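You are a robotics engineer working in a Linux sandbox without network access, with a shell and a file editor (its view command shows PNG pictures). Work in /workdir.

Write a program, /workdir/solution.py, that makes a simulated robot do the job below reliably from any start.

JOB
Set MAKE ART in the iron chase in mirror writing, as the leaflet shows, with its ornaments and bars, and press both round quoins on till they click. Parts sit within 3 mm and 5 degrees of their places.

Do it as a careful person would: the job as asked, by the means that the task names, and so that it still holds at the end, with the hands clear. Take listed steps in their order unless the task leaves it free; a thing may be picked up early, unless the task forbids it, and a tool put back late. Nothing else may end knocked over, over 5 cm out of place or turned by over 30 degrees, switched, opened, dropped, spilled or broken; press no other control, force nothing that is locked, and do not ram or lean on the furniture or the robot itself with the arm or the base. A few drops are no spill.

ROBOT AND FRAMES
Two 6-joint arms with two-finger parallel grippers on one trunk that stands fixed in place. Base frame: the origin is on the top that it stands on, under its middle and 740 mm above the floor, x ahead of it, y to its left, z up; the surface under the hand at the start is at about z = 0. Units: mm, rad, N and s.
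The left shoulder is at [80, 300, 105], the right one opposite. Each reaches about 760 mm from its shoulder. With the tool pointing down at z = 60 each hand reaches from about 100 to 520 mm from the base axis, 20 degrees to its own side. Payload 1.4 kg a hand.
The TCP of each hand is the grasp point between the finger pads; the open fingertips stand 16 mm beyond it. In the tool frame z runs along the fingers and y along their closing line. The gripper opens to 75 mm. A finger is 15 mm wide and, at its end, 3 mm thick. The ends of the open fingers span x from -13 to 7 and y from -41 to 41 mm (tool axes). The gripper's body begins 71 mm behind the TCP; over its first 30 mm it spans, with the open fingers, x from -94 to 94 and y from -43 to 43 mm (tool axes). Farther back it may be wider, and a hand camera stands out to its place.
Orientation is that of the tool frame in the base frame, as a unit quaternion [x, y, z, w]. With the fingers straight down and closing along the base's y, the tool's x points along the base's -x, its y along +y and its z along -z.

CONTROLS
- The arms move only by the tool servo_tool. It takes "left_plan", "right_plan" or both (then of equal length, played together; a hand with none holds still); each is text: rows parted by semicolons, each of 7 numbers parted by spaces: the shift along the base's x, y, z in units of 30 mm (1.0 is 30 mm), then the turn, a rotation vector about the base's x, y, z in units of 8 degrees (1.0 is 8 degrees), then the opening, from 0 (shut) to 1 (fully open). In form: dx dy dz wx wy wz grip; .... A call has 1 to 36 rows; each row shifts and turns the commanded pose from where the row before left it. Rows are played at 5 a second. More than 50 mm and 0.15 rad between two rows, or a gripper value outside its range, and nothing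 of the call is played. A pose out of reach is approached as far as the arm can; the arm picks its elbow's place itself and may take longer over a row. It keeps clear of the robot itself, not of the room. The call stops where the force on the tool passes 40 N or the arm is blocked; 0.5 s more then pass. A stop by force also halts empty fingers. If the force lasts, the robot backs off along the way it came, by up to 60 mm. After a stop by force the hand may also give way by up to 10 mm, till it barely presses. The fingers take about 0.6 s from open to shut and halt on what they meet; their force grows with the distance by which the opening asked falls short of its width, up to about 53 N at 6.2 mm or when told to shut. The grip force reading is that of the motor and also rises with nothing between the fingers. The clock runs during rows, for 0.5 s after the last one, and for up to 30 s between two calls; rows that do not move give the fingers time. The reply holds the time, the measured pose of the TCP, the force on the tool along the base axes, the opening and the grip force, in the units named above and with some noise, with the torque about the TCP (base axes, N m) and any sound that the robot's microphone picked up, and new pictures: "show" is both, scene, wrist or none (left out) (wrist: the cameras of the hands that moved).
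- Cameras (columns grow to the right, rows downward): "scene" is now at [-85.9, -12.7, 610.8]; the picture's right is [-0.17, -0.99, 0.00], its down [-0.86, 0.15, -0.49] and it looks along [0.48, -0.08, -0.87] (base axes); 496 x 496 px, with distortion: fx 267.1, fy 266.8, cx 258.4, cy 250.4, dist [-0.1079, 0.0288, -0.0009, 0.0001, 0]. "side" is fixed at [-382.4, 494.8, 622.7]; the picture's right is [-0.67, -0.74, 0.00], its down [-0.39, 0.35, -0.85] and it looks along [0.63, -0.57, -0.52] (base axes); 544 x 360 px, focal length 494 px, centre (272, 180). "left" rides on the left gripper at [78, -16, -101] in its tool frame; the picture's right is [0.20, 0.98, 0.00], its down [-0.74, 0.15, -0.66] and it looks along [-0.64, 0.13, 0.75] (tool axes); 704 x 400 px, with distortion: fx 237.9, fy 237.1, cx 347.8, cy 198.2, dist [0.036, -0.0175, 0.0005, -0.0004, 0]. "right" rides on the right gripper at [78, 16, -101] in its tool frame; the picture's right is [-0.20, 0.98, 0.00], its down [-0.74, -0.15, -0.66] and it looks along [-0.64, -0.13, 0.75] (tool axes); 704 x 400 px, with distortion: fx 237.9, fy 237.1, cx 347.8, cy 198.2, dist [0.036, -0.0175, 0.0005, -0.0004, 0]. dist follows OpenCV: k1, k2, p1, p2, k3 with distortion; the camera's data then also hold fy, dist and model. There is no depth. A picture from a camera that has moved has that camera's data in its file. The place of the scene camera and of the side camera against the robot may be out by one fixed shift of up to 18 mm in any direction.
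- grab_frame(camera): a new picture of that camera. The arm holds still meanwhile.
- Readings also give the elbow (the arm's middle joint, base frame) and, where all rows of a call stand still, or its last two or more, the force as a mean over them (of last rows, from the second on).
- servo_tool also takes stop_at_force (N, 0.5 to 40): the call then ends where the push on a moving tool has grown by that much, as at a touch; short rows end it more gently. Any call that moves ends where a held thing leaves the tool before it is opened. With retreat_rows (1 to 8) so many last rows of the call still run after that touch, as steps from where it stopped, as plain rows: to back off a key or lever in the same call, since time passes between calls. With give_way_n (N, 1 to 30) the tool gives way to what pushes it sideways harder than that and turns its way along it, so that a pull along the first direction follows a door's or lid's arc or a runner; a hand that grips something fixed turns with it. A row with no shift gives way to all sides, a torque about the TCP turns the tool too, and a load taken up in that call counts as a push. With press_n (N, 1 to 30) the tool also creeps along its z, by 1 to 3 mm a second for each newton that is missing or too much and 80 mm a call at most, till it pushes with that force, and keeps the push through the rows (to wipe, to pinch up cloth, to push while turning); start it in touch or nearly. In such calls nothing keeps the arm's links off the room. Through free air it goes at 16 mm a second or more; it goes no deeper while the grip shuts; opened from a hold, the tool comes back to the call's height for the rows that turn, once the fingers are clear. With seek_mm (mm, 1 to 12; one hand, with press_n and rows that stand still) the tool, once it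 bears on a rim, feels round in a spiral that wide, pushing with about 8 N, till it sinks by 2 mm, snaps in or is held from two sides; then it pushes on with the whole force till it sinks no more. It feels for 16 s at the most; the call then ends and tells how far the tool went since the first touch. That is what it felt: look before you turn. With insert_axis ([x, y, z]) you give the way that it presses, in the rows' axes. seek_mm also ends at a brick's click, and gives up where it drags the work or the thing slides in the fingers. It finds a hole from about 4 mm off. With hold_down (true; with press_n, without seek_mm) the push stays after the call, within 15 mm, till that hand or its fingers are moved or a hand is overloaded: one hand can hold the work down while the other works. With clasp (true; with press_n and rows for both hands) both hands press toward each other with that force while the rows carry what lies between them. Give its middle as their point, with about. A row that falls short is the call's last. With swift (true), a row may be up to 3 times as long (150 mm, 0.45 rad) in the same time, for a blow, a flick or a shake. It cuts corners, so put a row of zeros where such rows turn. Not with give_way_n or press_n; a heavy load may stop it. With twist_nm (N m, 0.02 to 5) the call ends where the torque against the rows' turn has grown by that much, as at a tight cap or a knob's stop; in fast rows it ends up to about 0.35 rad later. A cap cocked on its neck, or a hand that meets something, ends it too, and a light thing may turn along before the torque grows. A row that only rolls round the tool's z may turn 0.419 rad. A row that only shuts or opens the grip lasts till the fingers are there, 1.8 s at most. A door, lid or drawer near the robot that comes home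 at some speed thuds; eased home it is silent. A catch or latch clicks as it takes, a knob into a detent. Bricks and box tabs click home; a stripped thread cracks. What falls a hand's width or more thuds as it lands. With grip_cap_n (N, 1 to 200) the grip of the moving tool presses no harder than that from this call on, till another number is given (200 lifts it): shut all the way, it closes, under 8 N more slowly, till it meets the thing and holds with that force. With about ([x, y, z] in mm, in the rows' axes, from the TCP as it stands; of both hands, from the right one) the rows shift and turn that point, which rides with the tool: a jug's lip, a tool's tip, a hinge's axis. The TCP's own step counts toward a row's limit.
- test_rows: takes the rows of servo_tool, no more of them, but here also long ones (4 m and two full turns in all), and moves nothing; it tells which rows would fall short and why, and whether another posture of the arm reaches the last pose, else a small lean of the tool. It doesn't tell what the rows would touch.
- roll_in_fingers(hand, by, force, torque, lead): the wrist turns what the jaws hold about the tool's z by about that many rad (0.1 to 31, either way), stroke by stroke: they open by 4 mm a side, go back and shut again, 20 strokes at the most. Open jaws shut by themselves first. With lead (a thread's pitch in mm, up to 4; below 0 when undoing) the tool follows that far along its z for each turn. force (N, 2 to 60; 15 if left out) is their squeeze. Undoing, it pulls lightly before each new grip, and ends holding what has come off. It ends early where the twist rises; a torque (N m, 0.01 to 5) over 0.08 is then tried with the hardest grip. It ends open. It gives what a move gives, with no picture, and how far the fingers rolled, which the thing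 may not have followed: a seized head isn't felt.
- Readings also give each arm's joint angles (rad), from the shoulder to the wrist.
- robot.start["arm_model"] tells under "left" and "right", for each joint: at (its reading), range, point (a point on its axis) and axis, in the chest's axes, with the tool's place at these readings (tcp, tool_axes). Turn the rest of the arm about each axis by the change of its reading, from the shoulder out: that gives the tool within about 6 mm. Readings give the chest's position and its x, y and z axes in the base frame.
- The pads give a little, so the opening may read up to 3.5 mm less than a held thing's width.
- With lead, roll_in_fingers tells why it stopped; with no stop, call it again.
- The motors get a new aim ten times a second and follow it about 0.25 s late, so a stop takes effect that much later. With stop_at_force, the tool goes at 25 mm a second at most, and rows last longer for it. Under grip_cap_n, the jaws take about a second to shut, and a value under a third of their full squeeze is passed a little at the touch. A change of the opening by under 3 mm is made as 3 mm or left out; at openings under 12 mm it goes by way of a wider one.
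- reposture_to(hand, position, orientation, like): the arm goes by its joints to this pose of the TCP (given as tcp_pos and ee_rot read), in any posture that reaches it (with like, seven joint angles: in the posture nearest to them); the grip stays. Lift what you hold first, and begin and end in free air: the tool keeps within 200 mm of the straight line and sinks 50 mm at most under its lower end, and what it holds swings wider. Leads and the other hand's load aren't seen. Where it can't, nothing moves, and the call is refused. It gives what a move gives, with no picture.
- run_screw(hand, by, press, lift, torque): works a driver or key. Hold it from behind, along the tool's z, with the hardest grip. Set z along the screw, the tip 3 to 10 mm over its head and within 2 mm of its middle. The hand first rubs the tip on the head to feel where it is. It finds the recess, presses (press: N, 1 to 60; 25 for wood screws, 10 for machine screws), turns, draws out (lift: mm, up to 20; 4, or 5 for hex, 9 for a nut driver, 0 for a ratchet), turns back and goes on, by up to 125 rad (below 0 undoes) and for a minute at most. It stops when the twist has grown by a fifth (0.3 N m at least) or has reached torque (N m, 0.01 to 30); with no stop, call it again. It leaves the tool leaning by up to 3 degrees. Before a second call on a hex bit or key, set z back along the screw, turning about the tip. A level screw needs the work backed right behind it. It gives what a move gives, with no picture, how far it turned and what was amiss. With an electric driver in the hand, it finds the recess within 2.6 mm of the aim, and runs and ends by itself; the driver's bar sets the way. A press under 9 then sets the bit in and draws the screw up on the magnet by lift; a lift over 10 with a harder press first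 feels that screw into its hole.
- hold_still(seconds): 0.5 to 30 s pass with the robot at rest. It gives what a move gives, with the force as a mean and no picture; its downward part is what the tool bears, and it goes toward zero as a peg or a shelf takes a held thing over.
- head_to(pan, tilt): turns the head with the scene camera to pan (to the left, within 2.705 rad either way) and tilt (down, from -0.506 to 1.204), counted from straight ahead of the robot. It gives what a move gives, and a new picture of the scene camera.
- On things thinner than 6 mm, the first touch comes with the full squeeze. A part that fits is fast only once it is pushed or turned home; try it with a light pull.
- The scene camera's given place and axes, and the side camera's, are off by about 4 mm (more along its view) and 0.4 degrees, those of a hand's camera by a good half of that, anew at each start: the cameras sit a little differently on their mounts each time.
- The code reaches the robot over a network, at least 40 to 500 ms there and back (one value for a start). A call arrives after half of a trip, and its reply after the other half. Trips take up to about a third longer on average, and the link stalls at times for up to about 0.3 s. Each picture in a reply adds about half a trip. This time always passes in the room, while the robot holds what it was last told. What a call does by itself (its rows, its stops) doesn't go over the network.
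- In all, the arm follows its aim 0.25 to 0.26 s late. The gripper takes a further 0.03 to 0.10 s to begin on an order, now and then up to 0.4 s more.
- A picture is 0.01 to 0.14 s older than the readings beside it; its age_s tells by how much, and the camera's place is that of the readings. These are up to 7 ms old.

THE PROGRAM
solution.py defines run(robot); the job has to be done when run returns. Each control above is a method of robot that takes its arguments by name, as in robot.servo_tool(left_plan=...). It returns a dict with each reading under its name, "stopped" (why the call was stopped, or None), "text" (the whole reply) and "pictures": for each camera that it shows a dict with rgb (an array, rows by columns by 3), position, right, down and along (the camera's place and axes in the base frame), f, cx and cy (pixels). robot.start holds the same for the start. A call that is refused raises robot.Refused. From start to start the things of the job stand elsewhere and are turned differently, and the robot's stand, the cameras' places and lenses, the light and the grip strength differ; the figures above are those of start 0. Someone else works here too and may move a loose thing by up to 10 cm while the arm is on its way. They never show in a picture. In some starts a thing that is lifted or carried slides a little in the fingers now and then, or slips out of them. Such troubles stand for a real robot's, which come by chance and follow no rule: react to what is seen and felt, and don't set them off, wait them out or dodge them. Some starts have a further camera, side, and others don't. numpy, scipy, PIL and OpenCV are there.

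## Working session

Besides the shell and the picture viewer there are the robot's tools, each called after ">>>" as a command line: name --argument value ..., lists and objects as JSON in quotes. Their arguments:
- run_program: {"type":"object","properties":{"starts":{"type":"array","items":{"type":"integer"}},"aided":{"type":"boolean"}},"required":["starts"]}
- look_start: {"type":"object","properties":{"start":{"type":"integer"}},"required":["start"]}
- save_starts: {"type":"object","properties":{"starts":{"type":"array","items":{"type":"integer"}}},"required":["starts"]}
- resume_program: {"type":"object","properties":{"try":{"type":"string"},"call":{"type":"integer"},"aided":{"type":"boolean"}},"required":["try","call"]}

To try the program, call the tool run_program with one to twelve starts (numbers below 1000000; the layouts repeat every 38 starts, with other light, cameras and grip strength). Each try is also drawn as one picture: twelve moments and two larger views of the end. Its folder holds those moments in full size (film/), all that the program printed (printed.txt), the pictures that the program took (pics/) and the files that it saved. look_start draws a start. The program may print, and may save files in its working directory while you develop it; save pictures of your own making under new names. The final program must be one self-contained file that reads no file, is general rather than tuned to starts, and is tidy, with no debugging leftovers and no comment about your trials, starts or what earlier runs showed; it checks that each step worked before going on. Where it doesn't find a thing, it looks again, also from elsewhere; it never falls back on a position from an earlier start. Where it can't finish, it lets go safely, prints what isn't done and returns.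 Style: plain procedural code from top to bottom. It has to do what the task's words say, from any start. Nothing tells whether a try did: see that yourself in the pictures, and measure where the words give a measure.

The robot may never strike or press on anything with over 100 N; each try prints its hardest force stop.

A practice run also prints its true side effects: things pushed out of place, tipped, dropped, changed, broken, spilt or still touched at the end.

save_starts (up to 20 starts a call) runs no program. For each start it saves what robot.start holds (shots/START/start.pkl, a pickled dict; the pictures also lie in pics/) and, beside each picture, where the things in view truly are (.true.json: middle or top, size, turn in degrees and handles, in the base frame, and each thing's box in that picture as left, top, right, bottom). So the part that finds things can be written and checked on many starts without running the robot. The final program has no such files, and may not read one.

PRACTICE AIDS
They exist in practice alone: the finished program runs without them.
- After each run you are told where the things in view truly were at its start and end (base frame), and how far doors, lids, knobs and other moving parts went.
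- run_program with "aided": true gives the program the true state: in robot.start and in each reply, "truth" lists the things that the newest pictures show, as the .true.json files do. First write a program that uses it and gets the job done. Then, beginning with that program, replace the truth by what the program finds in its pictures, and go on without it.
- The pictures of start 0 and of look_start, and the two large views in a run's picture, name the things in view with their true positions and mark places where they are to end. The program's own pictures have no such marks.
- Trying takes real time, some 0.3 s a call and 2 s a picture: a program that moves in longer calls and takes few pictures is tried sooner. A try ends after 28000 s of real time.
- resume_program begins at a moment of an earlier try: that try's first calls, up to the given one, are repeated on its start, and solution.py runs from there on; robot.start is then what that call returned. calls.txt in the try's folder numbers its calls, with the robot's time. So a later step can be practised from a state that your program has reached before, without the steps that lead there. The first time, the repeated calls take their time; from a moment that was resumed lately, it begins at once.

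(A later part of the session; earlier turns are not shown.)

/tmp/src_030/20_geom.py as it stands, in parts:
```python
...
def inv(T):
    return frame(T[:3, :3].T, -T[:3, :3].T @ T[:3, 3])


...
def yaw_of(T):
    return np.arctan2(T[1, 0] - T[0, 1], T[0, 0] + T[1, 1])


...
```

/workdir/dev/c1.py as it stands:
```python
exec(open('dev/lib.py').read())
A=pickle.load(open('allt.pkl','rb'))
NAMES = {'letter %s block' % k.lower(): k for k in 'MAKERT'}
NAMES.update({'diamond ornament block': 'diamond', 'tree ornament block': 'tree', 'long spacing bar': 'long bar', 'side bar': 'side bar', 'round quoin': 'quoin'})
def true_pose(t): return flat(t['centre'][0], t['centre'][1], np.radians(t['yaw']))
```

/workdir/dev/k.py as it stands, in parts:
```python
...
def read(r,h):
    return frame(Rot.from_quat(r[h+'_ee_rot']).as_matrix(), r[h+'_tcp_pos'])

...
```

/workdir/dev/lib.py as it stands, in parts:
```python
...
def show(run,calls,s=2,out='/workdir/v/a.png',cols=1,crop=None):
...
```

```bash
cd /workdir && grep -v 'TEXT test_rows\|reads' runs/032_start51/trace.txt | sed -n '/PLAN side bar/,/SETBACK/p' | cut -c1-175 | head -120
```

```text
[900 1466s] PLAN side bar right 1.17 14 34 2.18 None
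[901 1472s]   send right [144.47 -34.74  54.77] lag [ 5.  9. -5.  3. -5. -6.] F [-0.84, -2.74, -0.8] open 34.1 0.1
[902 1472s]  travel right 0.25 [8, 8, 28, 28] 0
[904 1478s]   send right [ 373.26 -360.51   53.46] lag [-5. 13. -7. -1.  5. 11.] F [-3.78, 1.11, -1.23] open 34.1 0.1
[905 1479s]   send right [ 373.35 -360.53   53.45] lag [-5. 12. -7. -1.  5. 10.] F [-3.39, 0.89, -1.07] open 34.1 0.1
[905 1479s]  look #123 right
[905 1479s] OVERHANG side bar -8 0.63
[905 1479s]  fit side bar share 0.7 107 d [ 3.03 -1.08 -1.11 -0.11  0.3  -8.71] sd [0.57 0.21 1.24 6.07 6.02 3.2 ] at [ 398.07 -367.12   -1.11] -15.83
[905 1479s] OVERHANG side bar -4 0.67
[905 1479s]  fit side bar share 0.75 114 d [-1.27 -1.5  -3.85 -0.04 -0.86 -7.35] sd [0.51 0.17 0.94 6.02 5.85 2.82] at [ 399.27 -367.9    -3.85] -15.76
[905 1479s]  settle 0 9.92 1.06 False
[906 1482s]   send right [ 362.45 -357.76   52.56] lag [ -2. -14.  13. -15.   4.   6.] F [4.21, -0.09, 0.5] open 34.1 0.1
[906 1482s]  settle 1 1.61 0.17 True
[907 1483s]   send right [ 362.04 -357.73   52.37] lag [ -2. -13.  11. -14.   4.   7.] F [3.61, -0.41, 0.43] open 34.1 0.1
[907 1483s]  look #124 right
[907 1483s] OVERHANG side bar -3 0.73
[907 1483s]  fit side bar share 0.73 112 d [-0.29  0.51 -1.42 -0.26  0.05 -1.58] sd [0.65 0.18 1.19 6.06 6.   3.06] at [ 397.93 -366.55   -1.42] -15.92
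[907 1483s]  fit side bar share 0.83 127 d [ 1.26  0.18 -4.02 -0.35 -0.17 -0.48] sd [0.61 0.15 0.96 6.   5.79 2.75] at [ 399.33 -367.3    -4.02] -15.86
[907 1483s]  settle 0 2.05 14.28 False
[908 1485s]   send right [ 360.97 -356.36   38.77] lag [  3. -15.  16. -21.  -4.  -9.] F [4.5, -1.36, 0.74] open 34.1 0.0
[908 1485s]  settle 1 2.3 0.7 True
[909 1487s]   send right [ 361.88 -355.94   38.34] lag [  1. -15.  14. -20.  -2.  -5.] F [2.18, -0.94, 0.17] open 34.1 0.1
[909 1487s]  settle 2 1.47 0.26 True
[909 1487s]  settle 0 1.47 20.26 True
[910 1490s]   send right [ 359.   -355.75   16.13] lag [  0.  11.   1. -11.  -4.  -4.] F [-0.12, -0.27, 1.04] open 34.1 0.0
[910 1490s]  settle 1 5.19 -1.96 True
[911 1491s]   send right [ 361.92 -356.32   18.36] lag [  0. -14.   3. -17.  -4.  -4.] F [2.19, -0.86, -0.89] open 34.1 0.0
[911 1491s]  settle 2 1.92 0.28 True
[912 1493s]   send right [ 362.84 -356.1    19.08] lag [ -1.  -9.  -0. -11.  -4.  -5.] F [2.52, -0.69, -0.27] open 13.2 58.9
[913 1496s]   send right [ 361.3  -356.07   59.46] lag [ -1.  18. -18.   9.  -2.  -3.] F [-4.65, -0.07, -1.46] open 13.0 58.9
[914 1497s]   send right [ 361.42 -356.09   59.57] lag [ -1.  17. -18.   9.  -2.  -3.] F [-3.58, 0.04, -1.32] open 13.0 59.3
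[914 1497s]  look #125 right
[914 1497s]  fit side bar share 0.89 49 d [-0.13  0.35 -1.05 -2.98 -0.84  0.2 ] sd [ 0.81  0.24  1.14  9.62 23.59  4.71] at [ 397.5  -366.23   39.05] -15.91
[914 1497s]  travel right 0.8 [8, 8, 28, 28] 0
[915 1503s]   send right [ 260.02 -107.     59.72] lag [  1. -11.   8.  -7.   1.  10.] F [2.8, 2.7, 0.52] open 13.0 59.1
[916 1504s]   send right [ 259.92 -106.99   59.72] lag [  1. -11.   8.  -7.   1.  10.] F [2.33, 1.8, 0.23] open 13.0 58.9
[916 1504s]  look #126 right
[916 1504s]  fit chase share 0.99 238 d [-0.28  1.67 -0.74  1.05  0.7   1.8 ] sd [0.15 0.11 0.23 1.96 3.13 1.23] at [191.32 -81.25  -0.74] -166.91
[916 1504s] OVERHANG side bar 20 0.95
[916 1504s]  fit side bar share 0.92 34 d [ 0.24 -0.1   0.47  0.81  0.69 -2.71] sd [ 1.06  0.26  1.14  9.72 20.72  6.67] at [246.31 -51.25  39.46] 102.73
[916 1504s]  settle 0 22.28 10.01 False
[917 1507s]   send right [ 264.14 -128.93   49.79] lag [-12. -17.  17. -18.  -2.  11.] F [1.46, 3.09, 0.42] open 13.0 59.1
[917 1507s]  settle 1 1.91 0.1 True
[918 1508s]   send right [ 264.13 -129.03   49.79] lag [-12. -16.  16. -18.  -2.  11.] F [1.03, 2.33, 0.09] open 13.0 59.2
[918 1508s]  look #127 right
[918 1508s]  fit chase share 0.94 189 d [ 0.23  1.12 -0.62  0.87  0.95  1.48] sd [0.18 0.17 0.26 2.   3.22 1.71] at [190.51 -81.72  -0.62] -166.95
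[918 1508s]  fit side bar share 0.92 34 d [-0.14 -0.04 -0.    0.34 -5.6  -1.12] sd [ 1.08  0.26  1.15  9.72 21.17  6.67] at [251.3  -72.6   31.05] 103.08
[918 1508s]  settle 0 1.6 -0.35 True
[919 1510s]   send right [ 264.16 -131.37   49.71] lag [ -5. -11.   9. -12.  -5.   8.] F [0.95, 1.67, -0.33] open 13.0 58.9
[919 1510s]  settle 1 2.69 -0.42 True
[920 1511s]   send right [ 265.04 -129.83   49.53] lag [ -4. -10.   8. -10.   5.   7.] F [1.16, 1.57, -0.24] open 13.0 58.6
[920 1511s]  settle 2 0.75 -0.59 True
[920 1511s]  settle 0 0.75 23.41 True
[921 1514s]   send right [ 264.4  -130.57   33.73] lag [ -3.  33.  14. -35.   4.   5.] F [-3.01, -2.01, 7.75] open 13.0 59.1
[921 1514s]  settle 1 2.74 7.58 True
[922 1516s]   send right [ 264.54 -130.42   33.45] lag [ -4.  44.  16. -46.   4.   5.] F [-3.15, -2.18, 10.42] open 13.0 58.4
[922 1516s]  settle 2 2.56 7.29 True
[922 1516s] BLOCKED 2.56 7.29
[923 1519s]   send right [ 264.47 -130.85   58.69] lag [ -3.   5. -10.   6.   4.   4.] F [-1.86, -2.66, -1.79] open 13.0 59.4
[924 1520s]   send right [ 264.48 -130.85   58.79] lag [ -3.   5. -10.   6.   4.   4.] F [-1.63, -1.84, -1.62] open 13.0 59.0
[924 1520s]  look #128 right
[924 1520s]  fit chase share 0.94 189 d [ 0.66  0.78 -0.7   0.58  0.5   0.45] sd [0.17 0.16 0.28 2.2  3.3  1.63] at [189.81 -81.87  -0.7 ] -167.01
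[924 1520s]  fit side bar share 0.86 32 d [-0.28 -0.03 -0.1   0.28 -6.38 -0.7 ] sd [ 1.29  0.26  1.19  9.72 24.3   6.77] at [251.05 -75.52  37.96] 103.09
[924 1520s]  settle 0 2.88 8.29 False
[925 1522s]   send right [ 263.71 -128.85   50.53] lag [  0. -16.  15. -14.  -3.  -3.] F [2.87, 2.98, 0.48] open 13.0 59.1
[925 1522s]  settle 1 1.0 0.04 True
[926 1523s]   send right [ 263.56 -128.53   50.89] lag [  1. -17.  17. -16.  -5.  -4.] F [2.46, 1.84, 0.43] open 13.0 59.2
[926 1523s]  look #129 right
[926 1523s]  fit chase share 0.94 183 d [-0.15 -0.11 -0.16  0.25 -0.83  0.58] sd [0.17 0.15 0.23 1.87 3.01 1.62] at [190.16 -81.01  -0.16] -167.02
[926 1523s]  fit side bar share 0.84 31 d [-0.24 -0.04 -0.04  0.35 -1.88  1.05] sd [ 1.12  0.26  1.16  9.72 21.57  7.07] at [251.22 -72.63  31.65] 103.15
[926 1523s]  settle 0 1.65 -0.16 True
[927 1525s]   send right [ 263.76 -128.83   50.75] lag [  0. -15.  16. -14.  -8.  -3.] F [-0.05, -0.3, -0.23] open 13.0 58.5
[927 1525s]  settle 1 1.68 -0.32 True
[928 1527s]   send right [ 263.96 -129.08   49.71] lag [  0. -11.   7.  -7.  -6.  -2.] F [2.21, 2.23, 0.63] open 13.0 58.8
[928 1527s]  settle 2 1.6 -1.35 True
[928 1527s]  settle 0 1.6 22.65 True
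[929 1529s]   send right [ 264.33 -129.37   34.45] lag [ -1.  36.   8. -29.  -2.  -2.] F [-1.78, -1.57, 7.06] open 13.0 59.0
[929 1529s]  settle 1 2.48 7.36 True
[930 1531s]   send right [ 264.54 -129.39   33.93] lag [ -1.  38.  17. -46.  11.   2.] F [-2.94, -2.44, 9.68] open 13.0 58.8
[930 1531s]  settle 2 2.59 6.85 True
[930 1531s] BLOCKED 2.59 6.85
[931 1534s]   send right [ 262.98 -129.74   59.19] lag [ -1.   7. -13.   5.   3.  -0.] F [-2.39, -3.11, -1.8] open 13.0 59.3
[932 1535s]   send right [ 263.02 -129.67   59.28] lag [ -2.   8. -15.   7.   5.   1.] F [-1.57, -2.58, -0.93] open 13.0 59.2
[932 1535s]  look #130 right
[932 1535s]  fit chase share 0.93 220 d [-0.17  1.2  -1.15 -1.15  0.39 -1.81] sd [0.16 0.14 0.26 2.15 3.39 1.64] at [190.55 -82.23  -1.15] -167.15
[932 1535s]  fit side bar share 0.89 33 d [ 0.35  0.06  0.08 -0.38  5.52 -0.61] sd [ 1.05  0.26  1.15  9.71 23.3   6.84] at [249.97 -74.38  37.96] 102.95
[932 1535s]  settle 0 3.24 9.6 False
[933 1537s]   send right [ 264.49 -131.08   49.4 ] lag [ -7. -17.  14. -17.  12.  11.] F [1.3, 3.1, 0.49] open 13.0 58.9
[933 1537s]  settle 1 1.85 -0.29 True
[934 1538s]   send right [ 264.48 -131.18   49.41] lag [ -7. -16.  14. -17.  12.  11.] F [1.19, 2.55, 0.59] open 13.0 58.7
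[934 1538s]  look #131 right
[934 1538s]  fit chase share 0.95 177 d [ 0.24  0.16 -0.41  0.75  0.51  0.24] sd [0.18 0.16 0.26 2.1  3.19 1.68] at [189.97 -81.49  -0.41] -167.05
[934 1538s]  fit side bar share 0.89 32 d [-0.44 -0.06 -0.14  0.48 -7.48  0.32] sd [ 1.1   0.26  1.15  9.72 21.28  6.95] at [252.5  -75.32  30.  ] 102.76
[934 1538s]  settle 0 2.98 -1.68 True
[935 1540s]   send right [ 262.99 -131.15   49.2 ] lag [ -6. -10.   8. -15.   8.   7.] F [1.0, 1.54, -0.02] open 13.0 59.1
[935 1540s]  settle 1 3.45 -1.9 True
[936 1542s]   send right [ 264.11 -130.72   49.05] lag [ -5.  -9.   6. -15.  11.   6.] F [0.71, 0.96, -0.47] open 13.0 59.4
[936 1542s]  settle 2 2.46 -2.04 True
[937 1543s]   send right [ 264.95 -128.06   48.63] lag [ -4.  -9.   6. -10.   3.   0.] F [1.13, 1.67, 0.14] open 13.0 59.0
[937 1543s]  settle 3 0.57 -2.45 True
[937 1543s]  settle 0 0.57 21.55 True
[938 1546s]   send right [ 265.43 -128.59   34.27] lag [ -6.  34.   9. -22.  -3.  -4.] F [-3.66, -1.43, 7.85] open 13.0 59.0
[938 1546s]  settle 1 0.63 7.15 True
[939 1548s]   send right [ 265.5  -128.35   33.95] lag [ -7.  37.  19. -36.   9.   2.] F [-3.12, -1.91, 8.7] open 13.0 59.4
[939 1548s]  settle 2 0.53 6.83 True
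[939 1548s] BLOCKED 0.53 6.83
[940 1550s]   send right [ 264.75 -127.25   59.47] lag [-5.  3. -7.  5.  1.  0.] F [-2.7, -2.25, -1.21] open 13.0 58.8
[940 1550s] SETBACK the side bar does not go down into the chase
[949 1576s] PLAN side bar right 1.36 14 34 3.09 None
[950 1578s]   send right [ 304.87 -203.02   59.54] lag [-2. -2. -8.  2. -0. -4.] F [0.12, -0.06, -0.73] open 33.8 0.1
[950 1578s]  travel right 2.19 [8, 8, 28, 28] 0
[951 1580s]   send right [ 314.74 -208.9    54.38] lag [  7.  -9.   8.  -8. -13. -12.] F [2.67, 0.88, 1.13] open 33.8 0.1
[952 1582s]   send right [ 314.65 -208.9    54.38] lag [  6.  -9.   8.  -8. -11. -11.] F [2.05, 0.48, 0.49] open 33.8 0.1
[952 1582s]  look #133 right
[952 1582s]  fit side bar share 0.73 112 d [ 1.06 -0.61 -1.37 -0.1   0.76 -7.27] sd [0.67 0.16 0.79 6.02 5.49 2.81] at [ 338.71 -222.72   -1.37] -30.53
[952 1582s]  fit side bar share 0.75 114 d [ 1.77 -0.78 -2.42 -0.16 -0.74 -6.62] sd [0.83 0.19 1.2  5.99 5.81 2.74] at [ 339.24 -223.22   -2.42] -30.49
[952 1582s]  fit quoin share 0.61 42 d [-0.34 -0.01 -0.51  0.08 -0.18 -0.05] sd [  1.45   0.35   1.12   6.04   5.87 133.35] at [ 278.5  -276.53   -0.51] -70.22
[952 1582s]  fit quoin share 0.91 63 d [ 3.45 -0.02 -3.26 -0.04 -0.47  0.1 ] sd [  1.25   0.24   1.04   6.02   5.97 133.35] at [ 279.77 -280.1    -3.26] -70.21
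[952 1582s]  settle 0 2.21 15.04 False
[953 1584s]   send right [ 314.33 -211.08   37.8 ] lag [-5. -9.  4. -6. -2. -4.] F [2.56, 1.3, 0.76] open 33.8 0.1
```

```bash
cd /workdir && cat > dev/l3.py <<'E'
exec(open('dev/c1.py').read())
run,name,a,b=sys.argv[1],sys.argv[2],int(sys.argv[3]),int(sys.argv[4])
T=pickle.load(open(f'runs/{run}/truths.pkl','rb'));C=None;last=None
for call,pics,truth in T:
    C=next((true_pose(t) for t in truth if 'chase' in t['name']),C)
    if a<=call<=b:
        out=[((inv(C)@true_pose(t))[:2,3].round(1).tolist(),round(np.degrees(yaw_of(inv(C)@true_pose(t)))),t['tilt'],t['foot_top_z']) for t in truth if name in t['name']]
        if out!=last: print(call,pics,out)
        last=out
E
python3 dev/l3.py 032_start51 'side bar' 900 1010; python3 dev/l3.py 032_start51 'long' 900 940;  python3 dev/l3.py 032_start51 'tree' 900 940; echo; python3 dev/l3.py 032_start41 'side bar' 637 962; python3 -c "
exec(open('dev/lib.py').read())
show('032_start51',[126,127,129,131],1.25,cols=2)"
```

```text
900 122 [([-144.7, 322.4], -29, 0, [0.0, 14.0])]
912 124 [([-145.0, 321.4], -29, 0, [0.0, 14.0])]
913 124 [([-143.1, 320.9], -29, 0, [41.0, 55.0])]
915 125 [([-61.5, 3.1], 90, 1, [37.0, 52.0])]
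917 126 [([-61.8, 24.0], 90, 3, [27.0, 44.0])]
918 127 [([-61.5, 24.9], 90, 3, [27.0, 44.0])]
919 127 [([-61.9, 27.1], 90, 3, [27.0, 44.0])]
920 127 [([-63.2, 26.4], 90, 3, [27.0, 44.0])]
921 127 [([-61.9, 27.1], 90, 1, [12.0, 27.0])]
923 127 [([-61.9, 27.1], 90, 1, [36.0, 52.0])]
925 128 [([-61.5, 24.9], 90, 3, [28.0, 44.0])]
927 129 [([-61.5, 24.9], 90, 3, [29.0, 44.0])]
928 129 [([-62.5, 25.2], 90, 3, [27.0, 44.0])]
929 129 [([-61.2, 25.9], 90, 1, [11.0, 27.0])]
930 129 [([-62.2, 26.2], 90, 2, [10.0, 27.0])]
931 129 [([-60.6, 24.6], 90, 1, [36.0, 52.0])]
933 130 [([-62.9, 27.4], 90, 3, [27.0, 43.0])]
935 131 [([-60.7, 27.8], 90, 3, [27.0, 43.0])]
936 131 [([-61.9, 27.1], 90, 3, [27.0, 43.0])]
937 131 [([-63.7, 24.5], 90, 3, [26.0, 44.0])]
938 131 [([-63.7, 24.5], 90, 1, [13.0, 27.0])]
939 131 [([-63.7, 24.5], 90, 1, [12.0, 27.0])]
940 131 [([-63.0, 23.3], 90, 0, [38.0, 52.0])]
942 131 [([-102.2, 155.2], -43, 2, [32.0, 50.0])]
944 132 [([-115.4, 167.3], -43, 2, [11.0, 28.0])]
945 132 [([-115.1, 168.2], -43, 2, [0.0, 18.0])]
946 132 [([-115.1, 168.2], -43, 0, [0.0, 14.0])]
957 133 [([-114.5, 170.2], -43, 0, [0.0, 14.0])]
958 133 [([-113.6, 169.9], -43, 1, [40.0, 54.0])]
960 134 [([-115.5, 170.4], -43, 2, [45.0, 61.0])]
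961 134 [([-61.4, 7.2], 90, 1, [37.0, 52.0])]
963 135 [([-62.1, 8.4], 90, 3, [31.0, 46.0])]
965 136 [([-60.8, 9.1], 90, 3, [30.0, 44.0])]
966 136 [([-62.1, 8.4], 90, 3, [30.0, 45.0])]
967 136 [([-62.1, 8.4], 90, 2, [5.0, 23.0])]
968 136 [([-61.8, 9.4], 89, 1, [5.0, 21.0])]
969 136 [([-63.0, 8.7], 90, 0, [5.0, 19.0])]
982 138 [([-63.9, 13.1], 89, 0, [5.0, 19.0])]
984 138 [([-63.3, 15.0], 89, 0, [5.0, 19.0])]
1002 140 [([-60.1, 15.2], 92, 0, [5.0, 19.0])]
1004 140 [([-55.1, 14.8], 90, 0, [5.0, 19.0])]
900 122 [([19.2, -34.6], 180, 0, [5.0, 19.0]), ([20.6, 21.1], 180, 0, [5.0, 19.0])]
900 122 [([-37.4, -7.0], 0, 0, [5.0, 28.0])]

637 114 [([-1.9, -192.3], -157, 0, [0.0, 14.0])]
646 115 [([-0.9, -192.1], -157, 0, [1.0, 15.0])]
647 115 [([-0.7, -194.1], -157, 0, [35.0, 49.0])]
651 116 [([-64.7, 3.3], -90, 0, [36.0, 50.0])]
653 117 [([-64.7, 3.3], -90, 0, [35.0, 50.0])]
654 117 [([-62.8, 4.5], -90, 5, [27.0, 47.0])]
655 118 [([-62.8, 4.5], -90, 4, [27.0, 47.0])]
657 118 [([-65.1, 7.2], -90, 0, [5.0, 19.0])]
659 118 [([-65.1, 7.2], -90, 0, [5.0, 20.0])]
661 118 [([-65.1, 7.2], -90, 1, [5.0, 20.0])]
663 118 [([-65.0, 6.2], -90, 0, [5.0, 19.0])]
675 120 [([-63.6, 12.4], -89, 0, [5.0, 19.0])]
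695 122 [([-57.7, 13.0], -87, 0, [5.0, 19.0])]
697 122 [([-54.6, 12.4], -90, 0, [5.0, 19.0])]
```

View /workdir/v/a.png

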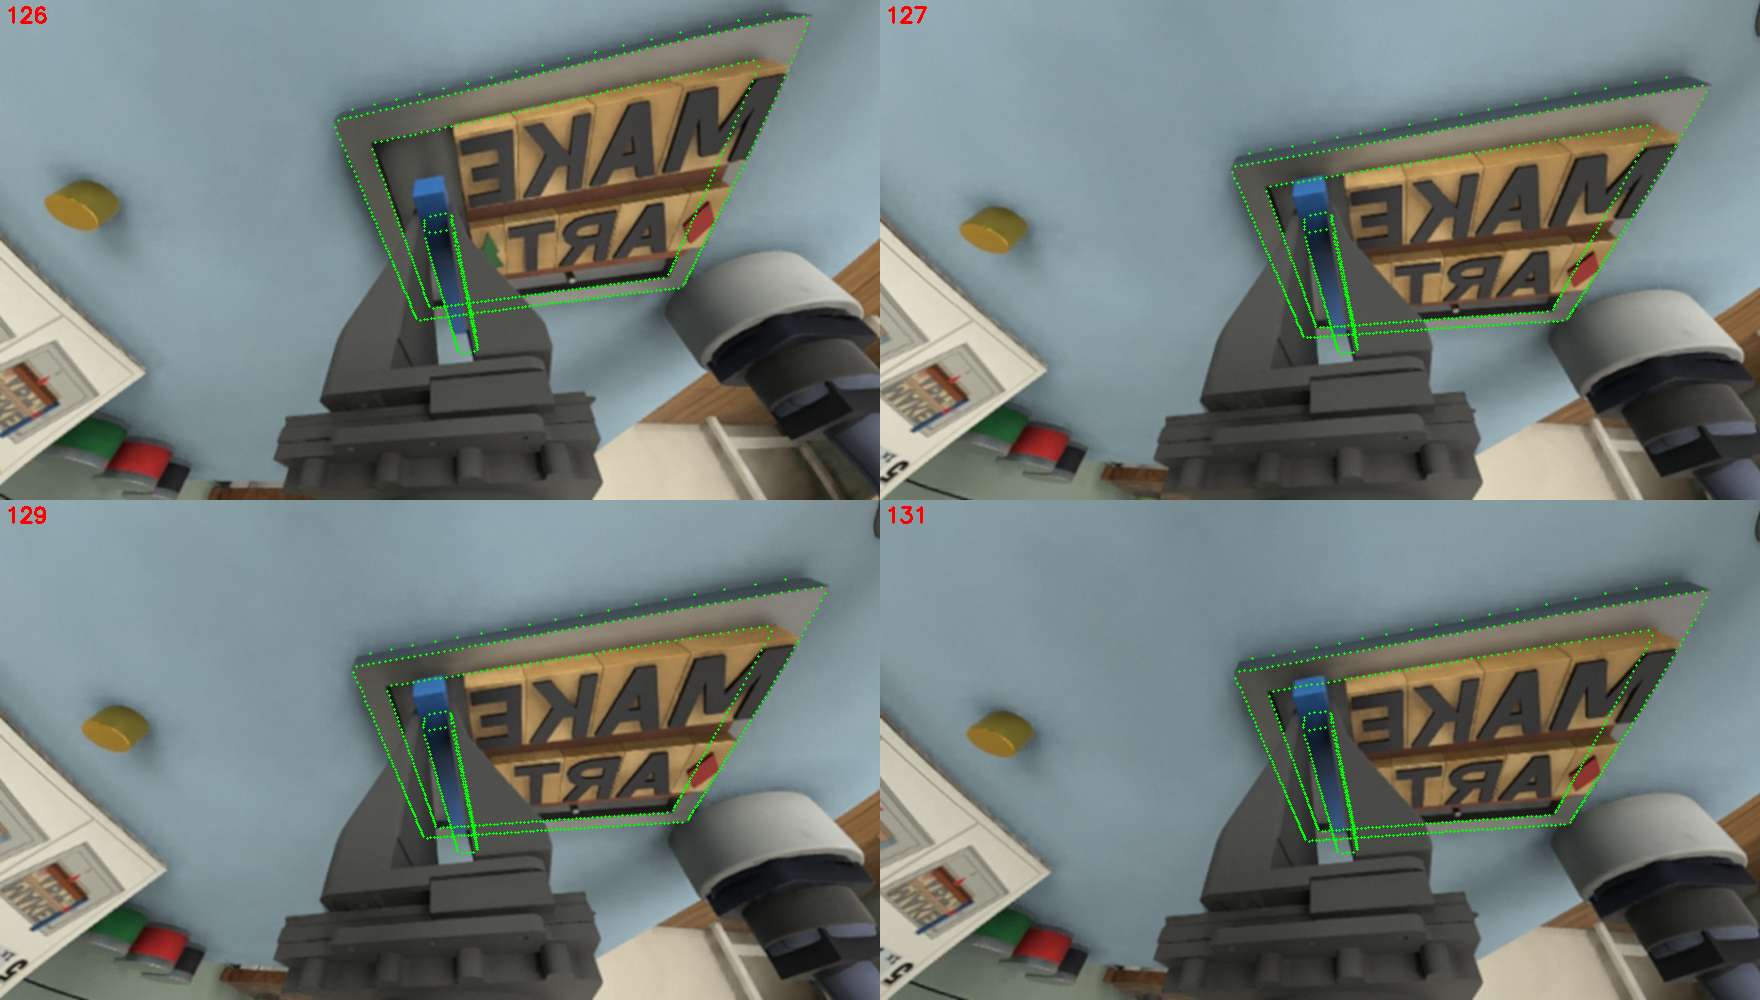

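```bash
cd /workdir && cat src/30_edges.py; grep -h OVERHANG runs/032_*/trace.txt | awk '{print $(NF-1), $NF}' | sort -n | tr '\n' ';'
```

```text
# ---------------------------------------------------------------- fitting a thing's edges to a picture

def view_of(picture):
    U, _, Vt = np.linalg.svd(np.array([picture['right'], picture['down'], picture['along']]).T)
    K = np.array([[picture['f'], 0, picture['cx']], [0, picture.get('fy', picture['f']), picture['cy']], [0, 0, 1]])
    rgb = picture['rgb'].astype(np.float32)
    return Record(pose=frame(U @ Vt, picture['position']), K=K, rgb=rgb, free=np.ones(rgb.shape[:2], np.uint8),
                  dist=np.array(picture.get('dist', np.zeros(5)), float))


def pixels(view, points):
    """Pixel places of points given in the camera's frame."""
    depth = np.maximum(points[..., 2], 1e-3)
    x, y = points[..., 0] / depth, points[..., 1] / depth
    k1, k2, p1, p2, k3 = view.dist
    r = np.minimum(x * x + y * y, 3.6)
    u, v = x * k + 2 * p1 * x * y + p2 * (r + 2 * x * x), y * k + 2 * p2 * x * y + p1 * (r + 2 * y * y)
    return np.clip(np.stack([view.K[0, 0] * u + view.K[0, 2], view.K[1, 1] * v + view.K[1, 2]], -1), -9999, 9999)


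def sample(image, uv, how=cv2.INTER_LINEAR):
    uv = uv.astype(np.float32)
    return cv2.remap(image, uv[..., 0], uv[..., 1], how, borderValue=0)


def line(a, b, step, trim=1.5):
    """Rows of point and direction along an edge."""
    a, b = np.array(a, float), np.array(b, float)
    length = np.linalg.norm(b - a)
    count = max(1, int(round((length - 2 * trim) / step)))
    places = trim + (length - 2 * trim) * (np.arange(count) + .5) / count
    return np.c_[a + places[:, None] * (b - a) / length, np.tile((b - a) / length, (count, 1))]


def corners(x, y, z):
    return [(x, y, z), (-x, y, z), (-x, -y, z), (x, -y, z)]


def outline(points, step):
    return np.vstack([line(a, b, step) for a, b in zip(points, points[1:] + points[:1])
                      if np.linalg.norm(np.subtract(a, b)) > 3.5])


def circle(x, y, z, radius, count):
    a = np.arange(count) * 2 * np.pi / count
    return np.c_[x + radius * np.cos(a), y + radius * np.sin(a), 0 * a + z, -np.sin(a), np.cos(a), 0 * a]


def glyph_mask(kind):
    """The glyph on a grid of 0.2 mm that spans 60 mm."""
    return cv2.fillPoly(np.zeros((301, 301), np.uint8),
                        [np.rint((np.array(p) + 30) * 5).astype(np.int32) for p in GLYPHS[kind]], 1)


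SOFT_GLYPHS = {kind: cv2.GaussianBlur(glyph_mask(kind).astype(np.float32), (0, 0), 5) for kind in GLYPHS}


def edges_of(kind, eye):
    """The edges of a thing that an eye sees, both in the thing's frame."""
    if kind == 'chase':
        edges = np.vstack([outline(corners(*OUTER, WALL_TOP), 3), outline(corners(*OUTER, 0), 12),
                           outline(corners(*INNER, WALL_TOP), 3)])
        return edges[~hidden(eye, edges[:, :3], chase_boxes(np.eye(4)))]
    x, y, z = np.array(SIZE[kind]) * (.5, .5, 1)
    if kind == 'quoin':
        toward, spread = np.arctan2(eye[1], eye[0]), np.arccos(min(1., x / np.hypot(*eye[:2])))
        top, foot = circle(0, 0, z, x - .3, 48), circle(0, 0, 0, QUOIN_FOOT, 32)
        flanks = [line((x * np.cos(a), x * np.sin(a), 8), (x * np.cos(a), x * np.sin(a), z), 1.5)
                  for a in (toward - spread, toward + spread)]
        return np.vstack([top, foot[foot[:, :2] @ eye[:2] > QUOIN_FOOT * (x + .35 * eye[2])]] + flanks)
    step, x, y, z = (2, x, y, z) if kind in GLYPHS else (2.5, x - .25, y - .25, z - .25)
    top, foot = corners(x, y, z), corners(x, y, 0)
    edges = np.vstack([outline(top, step), outline(foot, step)] + [line(a, b, step) for a, b in zip(top, foot)])
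    edges = edges[~hidden(eye, edges[:, :3], [box(np.eye(4), (-x, -y, 0), (x, y, z))])]
    if kind not in GLYPHS:
        return edges
    glyph = np.vstack([outline([(*p, GLYPH_TOP) for p in shape], step) for shape in GLYPHS[kind]])
    glyph[(eye[0] - glyph[:, 0]) * glyph[:, 4] > (eye[1] - glyph[:, 1]) * glyph[:, 3], 2] = z
    outward = np.r_[np.full(len(edges), -1.2), np.full(len(glyph), 1.2)][:, None]
    edges, mask = np.vstack([edges, glyph]), glyph_mask(kind)
    beside = edges[:, :2] + outward * np.c_[edges[:, 4], -edges[:, 3]]
    covered = np.zeros(len(edges), bool)
    for height in np.linspace(z, GLYPH_TOP, 3):
        on_ray = beside + (eye[:2] - beside) * np.maximum(height - edges[:, 2:3], 0) / (eye[2] - edges[:, 2:3])
        cell = np.clip(np.rint((on_ray + 30) * 5).astype(int), 0, 300)
        covered |= (mask[cell[:, 1], cell[:, 0]] > 0) & (edges[:, 2] > z - .1)
    return edges[~covered]


def finger_edges(opening):
    edges = []
    for side in (-1, 1):
        p = FINGER * (1, side, 1) + (0, side * opening / 2, 0)
        edges += [line(p[0], p[1], 1, 2), line(p[1], p[2], 1, .8), line(p[3], p[4], 1, .8),
                  line(p[4], p[5], 1.5, 2), line(p[5], p[6], 1.5, 2)]
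    return np.vstack(edges)


def mask_gripper(view, mount, opening):
    """Marks the gripper's own pixels as not free."""
    hulls = [np.array([(x, y, z) for x, z in ((11, -58), (-60, -58), (11, -150), (-60, -150)) for y in (-45, 45)])]
    for side in (-1, 1):
        tip = np.vstack([FINGER[1:6], [(6.5, 0, -12.5), (-29, 0, -12.5), (-29, 5, -12.5)]])
        root = np.array([(6.5, 0, -12.5), (6.5, 7.5, -12.5), (-29, 0, -12.5), (8, 26, -52), (8, 26, -75),
                         (8, 0, -75), (-70, 0, -58), (-60, 26, -75)])
        hulls += [p * (1, side, 1) + (0, side * opening / 2, 0) for p in (tip, root)]
    for hull in hulls:
        uv = np.rint(pixels(view, apply(inv(mount), hull))).astype(np.int32)
        cv2.fillConvexPoly(view.free, cv2.convexHull(uv), 0)
    view.free = cv2.erode(view.free, np.ones((5, 5), np.uint8))


def probe_edges(view, pose, edges, reach):
    """For each edge point: how a twist of the pose moves it across its edge, and the contrast along that way."""
    points = edges[:, :3]
    uv = pixels(view, apply(pose, points))
    tangent = pixels(view, apply(pose, points + edges[:, 3:])) - uv
    tangent /= np.linalg.norm(tangent, axis=1, keepdims=True) + 1e-9
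    normal = tangent[:, ::-1] * (1, -1)
    steps = np.diag([1e-2] * 3 + [1e-4] * 3)
    slopes = np.stack([((pixels(view, apply(nudged(pose, s), points)) - uv) * normal).sum(1) / s.sum()
                       for s in steps], 1)
    across = np.arange(-reach - 3, reach + 3.01, .5)
    grid = uv[:, None] + across[None, :, None] * normal[:, None]
    colours = np.mean([sample(view.rgb, grid + s * tangent[:, None], cv2.INTER_CUBIC)
                       for s in (-1.5, -.5, .5, 1.5)], 0)
    inside = ((grid > 4) & (grid < np.array(view.free.shape[::-1]) - 5)).all(2)
    free = (sample(view.free, grid, cv2.INTER_NEAREST) > 0) & inside & (apply(pose, points)[:, 2:] > 20)
    change = 2 * np.linalg.norm(gaussian_filter1d(colours, 1.6, axis=1, order=1), axis=2)
    contrast = free * change / (np.linalg.norm(gaussian_filter1d(colours, 3, axis=1), axis=2) + 40)
    return slopes, across[6:-6], contrast[:, 6:-6], free[:, 6:-6]


def fit_edges(view, guess, doubt, visible):
    """Fits a pose in the camera's frame. doubt is the covariance of the guess; visible(pose) gives the edges."""
    scales = np.linalg.cholesky(doubt + 1e-12 * np.eye(6))
    u, random = np.zeros(6), np.random.default_rng(0)
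    failed = Record(pose=guess, twist=np.zeros(6), doubt=doubt, share=0., count=0, expected=0)
    for spread in (1, .4, .15):
        pose = nudged(guess, scales @ u)
        edges = visible(pose)
        if len(edges) < 8:
            return failed
        slopes, _, _, free = probe_edges(view, pose, edges, 4)
        if free.any(1).sum() < 8:
            return failed
        reach = 3 * spread * np.percentile(np.linalg.norm(slopes @ scales, axis=1)[free.any(1)], 80)
        if reach < 2:
            break
        reach = int(np.clip(reach, 4, 70))
        slopes, across, contrast, free = probe_edges(view, pose, edges, reach)
        used = free.any(1)
        A, contrast, free = slopes[used] @ scales, contrast[used], free[used]
        peaks = np.clip((contrast * (contrast >= maximum_filter1d(contrast, 5, axis=1)) - .008) / .04, 0, 1)
        mean, cov = np.zeros(6), np.eye(6) * spread ** 2
        for _ in range(9):
            tries = np.vstack([mean, random.multivariate_normal(mean, cov, 2000)])
            blur = max(2., .4 * np.sqrt(np.median(((A @ cov) * A).sum(1))))
            reward = np.where(free, np.minimum(gaussian_filter1d(peaks, blur, axis=1) * blur * 2.507, 1), .3)
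            cell = np.clip(np.rint((tries @ A.T + reach) * 2).astype(int), 0, len(across) - 1)
            score = reward[np.arange(len(A)), cell].sum(1) - .5 * ((tries + u) ** 2).sum(1)
            best = tries[np.argsort(-score)[:50]]
            mean, cov = best[:16].mean(0), 1.3 * np.cov(best.T) + 1e-8 * np.eye(6)
        u = u + mean
    for reach, noise in ((4, 1.5), (3, 1.), (2, .6), (2, .4)):
        pose = nudged(guess, scales @ u)
        edges = visible(pose)
        if len(edges) < 8:
            return failed
        slopes, across, contrast, free = probe_edges(view, pose, edges, reach)
        A, middle = slopes @ scales, contrast[:, 1:-1]
        is_peak = (middle > contrast[:, :-2]) & (middle >= contrast[:, 2:]) & free[:, :-2] & free[:, 2:]
        merit = is_peak * np.minimum(middle, .08) * np.exp(-(across[1:-1] / reach) ** 2)
        k, i = merit.argmax(1) + 1, np.arange(len(A))
        before, peak, after = contrast[i, k - 1], contrast[i, k], contrast[i, k + 1]
        found = across[k] + np.clip(.25 * (before - after) / np.minimum(before - 2 * peak + after, -1e-9), -1, 1)
        trust, step = np.clip((peak - .008) / .04, 0, 1) * (merit.max(1) > 0), np.zeros(6)
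        for _ in range(5):
            weight = trust / (1 + ((found - A @ step) / noise) ** 2) ** 2
            information = (A.T * weight) @ A + np.eye(6)
            step = np.linalg.solve(information, (A.T * weight) @ found - u)
        u = u + step
    count = int(((np.abs(found - A @ step) < 1) & (trust > .1)).sum())
    expected = free[:, len(across) // 2].sum()
    return Record(pose=nudged(guess, scales @ u), twist=scales @ u, count=count, expected=expected,
                  doubt=scales @ np.linalg.inv(information) @ scales.T, share=count / max(1, expected))


def overhang(view, kind, pose, covers):
    """How far along its length a bar lies from that pose, going by where the colour of its top ends."""
    half, top, eye = SIZE[kind][0] / 2, SIZE[kind][2], apply(inv(pose), view.pose[:3, 3])
    along, shifts = np.arange(-half - 35, half + 36), np.arange(-30, 31)
    points = np.c_[along, 0 * along, 0 * along + top]
    uv = pixels(view, apply(inv(view.pose) @ pose, points))[None]
    shown = (sample(view.free, uv, cv2.INTER_NEAREST)[0] > 0) & ~hidden(eye, points, covers)
    logs, middle = np.log(sample(view.rgb, uv)[0] + 10), shown & (np.abs(along) < .7 * half)
    if middle.sum() < 10:
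        return 0
    own = np.median(logs[middle & (logs.sum(1) >= np.percentile(logs[middle].sum(1), 70))], 0)
    alike = np.linalg.norm(np.diff(logs - own), axis=1) < .2
    shown &= logs.max(1) > own.max() - .6
    enter = along - shifts[:, None]
    leave = enter + (along - eye[0]) * top / (eye[2] - top)
    past = (np.minimum(enter, leave) > half) | (np.maximum(enter, leave) < -half)
    wrong = (shown & np.where(alike, past, np.abs(enter) < half)).sum(1) + .1 * np.abs(shifts)
    return shifts[wrong.argmin()] if wrong[shifts == 0] - wrong.min() > 2.5 else 0


def fit_thing(view, kind, guess, doubt, covers=()):
    """Fits a thing's pose in the base frame; covers are boxes in the frame of the guess that may hide it."""
    to_camera = inv(view.pose) @ guess

    def visible(pose):
        edges = edges_of(kind, inv(pose)[:3, 3])
        if kind == 'chase':
            return edges[~hidden(inv(pose)[:3, 3], edges[:, :3], covers)]
        return edges[~hidden(inv(to_camera)[:3, 3], apply(inv(to_camera) @ pose, edges[:, :3]), covers)]

    fit = fit_edges(view, to_camera, doubt, visible)
    if kind in LENGTHWISE:
        moved = [(into @ inv(to_camera) @ fit.pose, low, high) for into, low, high in covers]
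        along = overhang(view, kind, view.pose @ fit.pose, moved)
        if along: trace('say', None, 'OVERHANG', kind, along, fit.share)  #D
        if along:
            other = fit_edges(view, to_camera @ shift(fit.twist[0] + along, 0, 0), doubt, visible)
            fit = other if other.share > fit.share - .03 else fit
    fit.pose = view.pose @ fit.pose
    return fit


def spread_of(*sigmas):
    return np.diag(np.square(sigmas))


-18 0.95;-14 0.94;-13 0.71;-8 0.63;-5 0.79;-4 0.67;-4 0.84;-3 0.0;-3 0.73;-3 0.78;-3 0.79;-3 0.79;-3 0.94;-3 0.97;-3 0.98;-2 0.67;3 0.8;4 0.66;7 0.75;15 0.79;20 0.95;22 0.06;23 0.02;30 0.85;
```

```bash
cd /workdir && grep -A1 'OVERHANG.* -\?\([1-9][0-9]\|[7-9]\) ' runs/032_*/trace.txt | cut -c6-190; cat dev/w4.py | head -50
```

```text
032_start41/trace.txt:[648 1224s] OVERHANG side bar 30 0.85
032_start41/trace.txt-[648 1224s]  fit side bar share 0.85 47 d [-0.39  0.2  -0.49 -2.05  5.29  3.45] sd [ 0.76  0.23  1.11  9.44 23.3   4.61] at [284.48 -71.55  39.06] 18.33

032_start51/trace.txt:[399 680s] OVERHANG long bar 22 0.06
032_start51/trace.txt-[399 680s]  fit long bar share 0.07 13 d [  0.72  -3.94   0.15   0.31   0.13 138.42] sd [ 1.83  2.09  1.6   6.59  6.45 42.34] at [ 430.58 -197.14    0.15] -3.08
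032_start51/trace.txt:[399 680s] OVERHANG long bar 23 0.02
032_start51/trace.txt-[399 680s]  fit long bar share 0.05 9 d [ -0.1   -2.18   0.7    0.17   0.07 131.56] sd [ 1.43  2.51  4.69  6.59  6.45 43.22] at [ 431.03 -195.44    0.7 ] -3.47

032_start51/trace.txt:[905 1479s] OVERHANG side bar -8 0.63
032_start51/trace.txt-[905 1479s]  fit side bar share 0.7 107 d [ 3.03 -1.08 -1.11 -0.11  0.3  -8.71] sd [0.57 0.21 1.24 6.07 6.02 3.2 ] at [ 398.07 -367.12   -1.11] -15.83

032_start51/trace.txt:[916 1504s] OVERHANG side bar 20 0.95
032_start51/trace.txt-[916 1504s]  fit side bar share 0.92 34 d [ 0.24 -0.1   0.47  0.81  0.69 -2.71] sd [ 1.06  0.26  1.14  9.72 20.72  6.67] at [246.31 -51.25  39.46] 102.73

032_start51/trace.txt:[943 1558s] OVERHANG side bar -18 0.95
032_start51/trace.txt-[943 1558s]  fit side bar share 0.95 52 d [-0.3   0.13 -0.6  -1.61 -4.83  5.74] sd [ 0.78  0.24  1.14  9.61 18.5   4.59] at [ 322.62 -210.9    33.08] -29.74

032_start51/trace.txt:[964 1609s] OVERHANG side bar 7 0.75
032_start51/trace.txt-[964 1609s]  fit side bar share 0.75 50 d [-0.34 -0.07  0.28  0.93  2.18  1.94] sd [ 1.1   0.26  0.96  9.56 18.09  5.49] at [252.43 -72.51  30.65] 102.91

032_start55/trace.txt:[368 700s] OVERHANG long bar 15 0.79
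032_start55/trace.txt-[368 700s]  fit long bar share 0.77 46 d [ 0.28 -0.18  0.02 -0.1   0.09  7.36] sd [2.31 0.27 0.25 2.98 2.99 6.24] at [ 356.91 -243.72    5.04] 100.07

032_start55/trace.txt:[380 726s] OVERHANG long bar -13 0.71
032_start55/trace.txt-[380 726s]  fit long bar share 0.86 107 d [-1.62  0.28  0.03 -0.49  0.28 -6.35] sd [0.23 0.1  0.24 2.93 2.84 2.13] at [ 348.65 -259.79    4.43] 99.74

032_start8/trace.txt:[644 1056s] OVERHANG side bar -14 0.94
032_start8/trace.txt-[644 1056s]  fit side bar share 0.97 132 d [ -0.33   4.67  -1.09  -0.26   0.23 -74.95] sd [0.85 0.45 0.91 5.37 5.96 3.61] at [ 401.77 -344.09   -0.46] 93.86
exec(open('/workdir/dev/lib.py').read())
import re
n=0
for run in sys.argv[1:]:
    V=pickle.load(open(f'runs/{run}/views.pkl','rb'))
    sts=sorted(glob.glob(f'runs/{run}/state_*.pkl'));st=pickle.load(open(sts[-1],'rb'))
    ops={};opening={};calls={}
    for l in open(f'runs/{run}/trace.txt'):
        m=re.search(r'send (\w+).*open ([\d.]+)',l)
        if m: opening[m[1]]=float(m[2])
        m=re.search(r'^\[(\d+).*look #(\d+) (left|right)',l)
        if m: ops[int(m[2])]=opening[m[3]];calls[int(m[2])]=int(m[1])
    for r in V:
        if r['kind'] not in LENGTHWISE or r['share']<.45: continue
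        job=Record(**pickle.load(open([s for s in sts if int(s[-8:-4])<=calls[r['call']]][-1],'rb')))
        v=load_view(run,r); mask_gripper(v,st['arms'][r['hand']].mount,ops[r['call']]+(2 if r['pose'][2,3]>9 else 0))
        ch=[x for x in V if x['call']==r['call'] and x['kind']=='chase']
        if ch: job.chase=ch[-1]['pose']
        job.parts=[p for p in job.parts if p.kind!=r['kind'] and not p.held]
        cov=covers_for(job,v,r['pose'])+chase_boxes(inv(r['pose'])@job.chase)[:4]
        a=overhang(v,r['kind'],r['pose'],cov);n+=1
        if a:
            f=fit_thing(v,r['kind'],r['pose'],spread_of(2,1,1,.006,.02,.02),cov)
            print(run[4:],r['call'],r['kind'],'z%.0f'%r['pose'][2,3],a,'%.2f>%.2f'%(r['share'],f.share),'moved %.1f'%(inv(r['pose'])@f.pose)[0,3],end=' | ')
    print()
print(n)
```

```bash
cd /workdir && awk -F'[][ ]' '{ if ($2>=355 && $2<=410) print }' runs/032_start55/trace.txt | grep -v 'reads\|send\|settle\|TEXT\|travel' | cut -c1-170; python3 dev/l3.py 032_start55 long 360 410
```

```text
[356 670s]  look #74 right
[356 670s]  fit chase share 0.99 179 d [ 0.55 -0.68 -0.12 -1.75 -4.25 -0.64] sd [0.4  0.15 0.17 3.47 2.66 2.11] at [ 374.03 -276.21   -0.12] 99.73
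[356 670s]  fit long bar share 0.97 177 d [-0.81  2.    0.03 -0.06 -0.14 -1.39] sd [0.14 0.08 0.24 2.92 2.94 1.78] at [ 361.45 -268.09    4.96] 99.62
[356 670s] gaps long bar [10.31 10.  ] -0.08
[359 682s]  look #75 right
[359 682s]  fit chase share 1.0 194 d [-0.79 -0.16  0.02 -0.09  5.02 -0.87] sd [0.19 0.16 0.15 2.41 2.6  1.8 ] at [ 373.67 -277.44    0.02] 99.68
[368 700s]  look #76 right
[368 700s]  fit chase share 0.99 186 d [ 0.19 -0.1   0.12  0.58  3.31  0.24] sd [0.22 0.16 0.15 2.7  2.66 2.07] at [ 373.31 -276.8     0.12] 99.72
[368 700s] OVERHANG long bar 15 0.79
[368 700s]  fit long bar share 0.77 46 d [ 0.28 -0.18  0.02 -0.1   0.09  7.36] sd [2.31 0.27 0.25 2.98 2.99 6.24] at [ 356.91 -243.72    5.04] 100.07
[368 700s] gaps long bar [-14.85  10.2 ] 0.34
[371 707s]  look #77 right
[371 707s]  fit chase share 0.92 240 d [ 1.32 -0.26  0.24  1.12 -2.74 -1.6 ] sd [0.08 0.11 0.11 2.94 1.69 1.02] at [ 373.35 -275.5     0.24] 99.63
[380 726s]  look #78 right
[380 726s]  fit chase share 0.95 248 d [ 0.26  0.32 -0.68  0.96 -1.63  1.84] sd [0.07 0.12 0.11 3.01 1.34 1.34] at [ 372.81 -276.08   -0.68] 99.77
[380 726s] OVERHANG long bar -13 0.71
[380 726s]  fit long bar share 0.86 107 d [-1.62  0.28  0.03 -0.49  0.28 -6.35] sd [0.23 0.1  0.24 2.93 2.84 2.13] at [ 348.65 -259.79    4.43] 99.74
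[380 726s] gaps long bar [ 0.32 -0.19] -0.02
[380 726s] STATE 5 diamond
[382 729s] PLAN diamond right 0.0 20 40 0.0 None
[387 736s]  look #79 right
[387 736s]  fit diamond share 0.83 116 d [  2.28   1.05  -2.81   0.28  -0.19 -20.28] sd [0.18 0.46 0.8  5.59 5.74 8.52] at [ 209.44 -307.64   -0.93] -165.39
[397 749s]  look #80 right
[397 749s]  fit diamond share 0.86 66 d [ 0.07  1.16  1.26 -3.81  0.78 -3.5 ] sd [ 0.2   0.51  0.6  15.48  8.28  7.44] at [ 208.94 -307.69   39.11] -166.57
[401 755s]  look #81 right
[401 755s]  fit chase share 1.0 260 d [ 0.25  0.42 -0.09  1.12  0.8   1.04] sd [0.09 0.11 0.23 1.79 2.91 1.71] at [ 372.39 -275.98   -0.09] 99.81
[401 755s]  fit diamond share 0.87 67 d [ 0.07  0.34 -0.05  2.27 -0.52  0.8 ] sd [ 0.2   0.64  0.63 11.75  8.1   7.04] at [ 373.7  -205.24   39.23] -80.36
[403 758s]  look #82 right
[403 758s]  fit chase share 0.99 255 d [ 0.35 -0.2  -0.46 -1.28 -1.87 -0.4 ] sd [0.09 0.1  0.19 1.59 2.47 1.53] at [ 372.69 -275.78   -0.46] 99.77
[403 758s]  fit diamond share 0.81 63 d [ 0.02 -0.35  0.21  3.24 -1.63  1.69] sd [ 0.19  0.62  0.64 16.26  8.23  6.91] at [ 371.   -207.3    29.04] -79.91
[409 769s] released [0 1 0] [0.   0.02 1.   0.21]
360 75 [([11.1, 11.2], 0, 0, [5.0, 19.0]), ([-430.9, 55.7], -95, 0, [0.0, 14.0])]
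363 75 [([14.1, 10.7], 0, 0, [5.0, 19.0]), ([-430.9, 55.7], -95, 0, [0.0, 14.0])]
364 75 [([20.2, 10.7], 0, 0, [5.0, 19.0]), ([-430.9, 55.7], -95, 0, [0.0, 14.0])]
375 77 [([20.0, 15.8], 0, 0, [5.0, 19.0]), ([-430.9, 55.7], -95, 0, [0.0, 14.0])]
376 77 [([20.1, 21.8], 0, 0, [5.0, 19.0]), ([-430.9, 55.7], -95, 0, [0.0, 14.0])]
```

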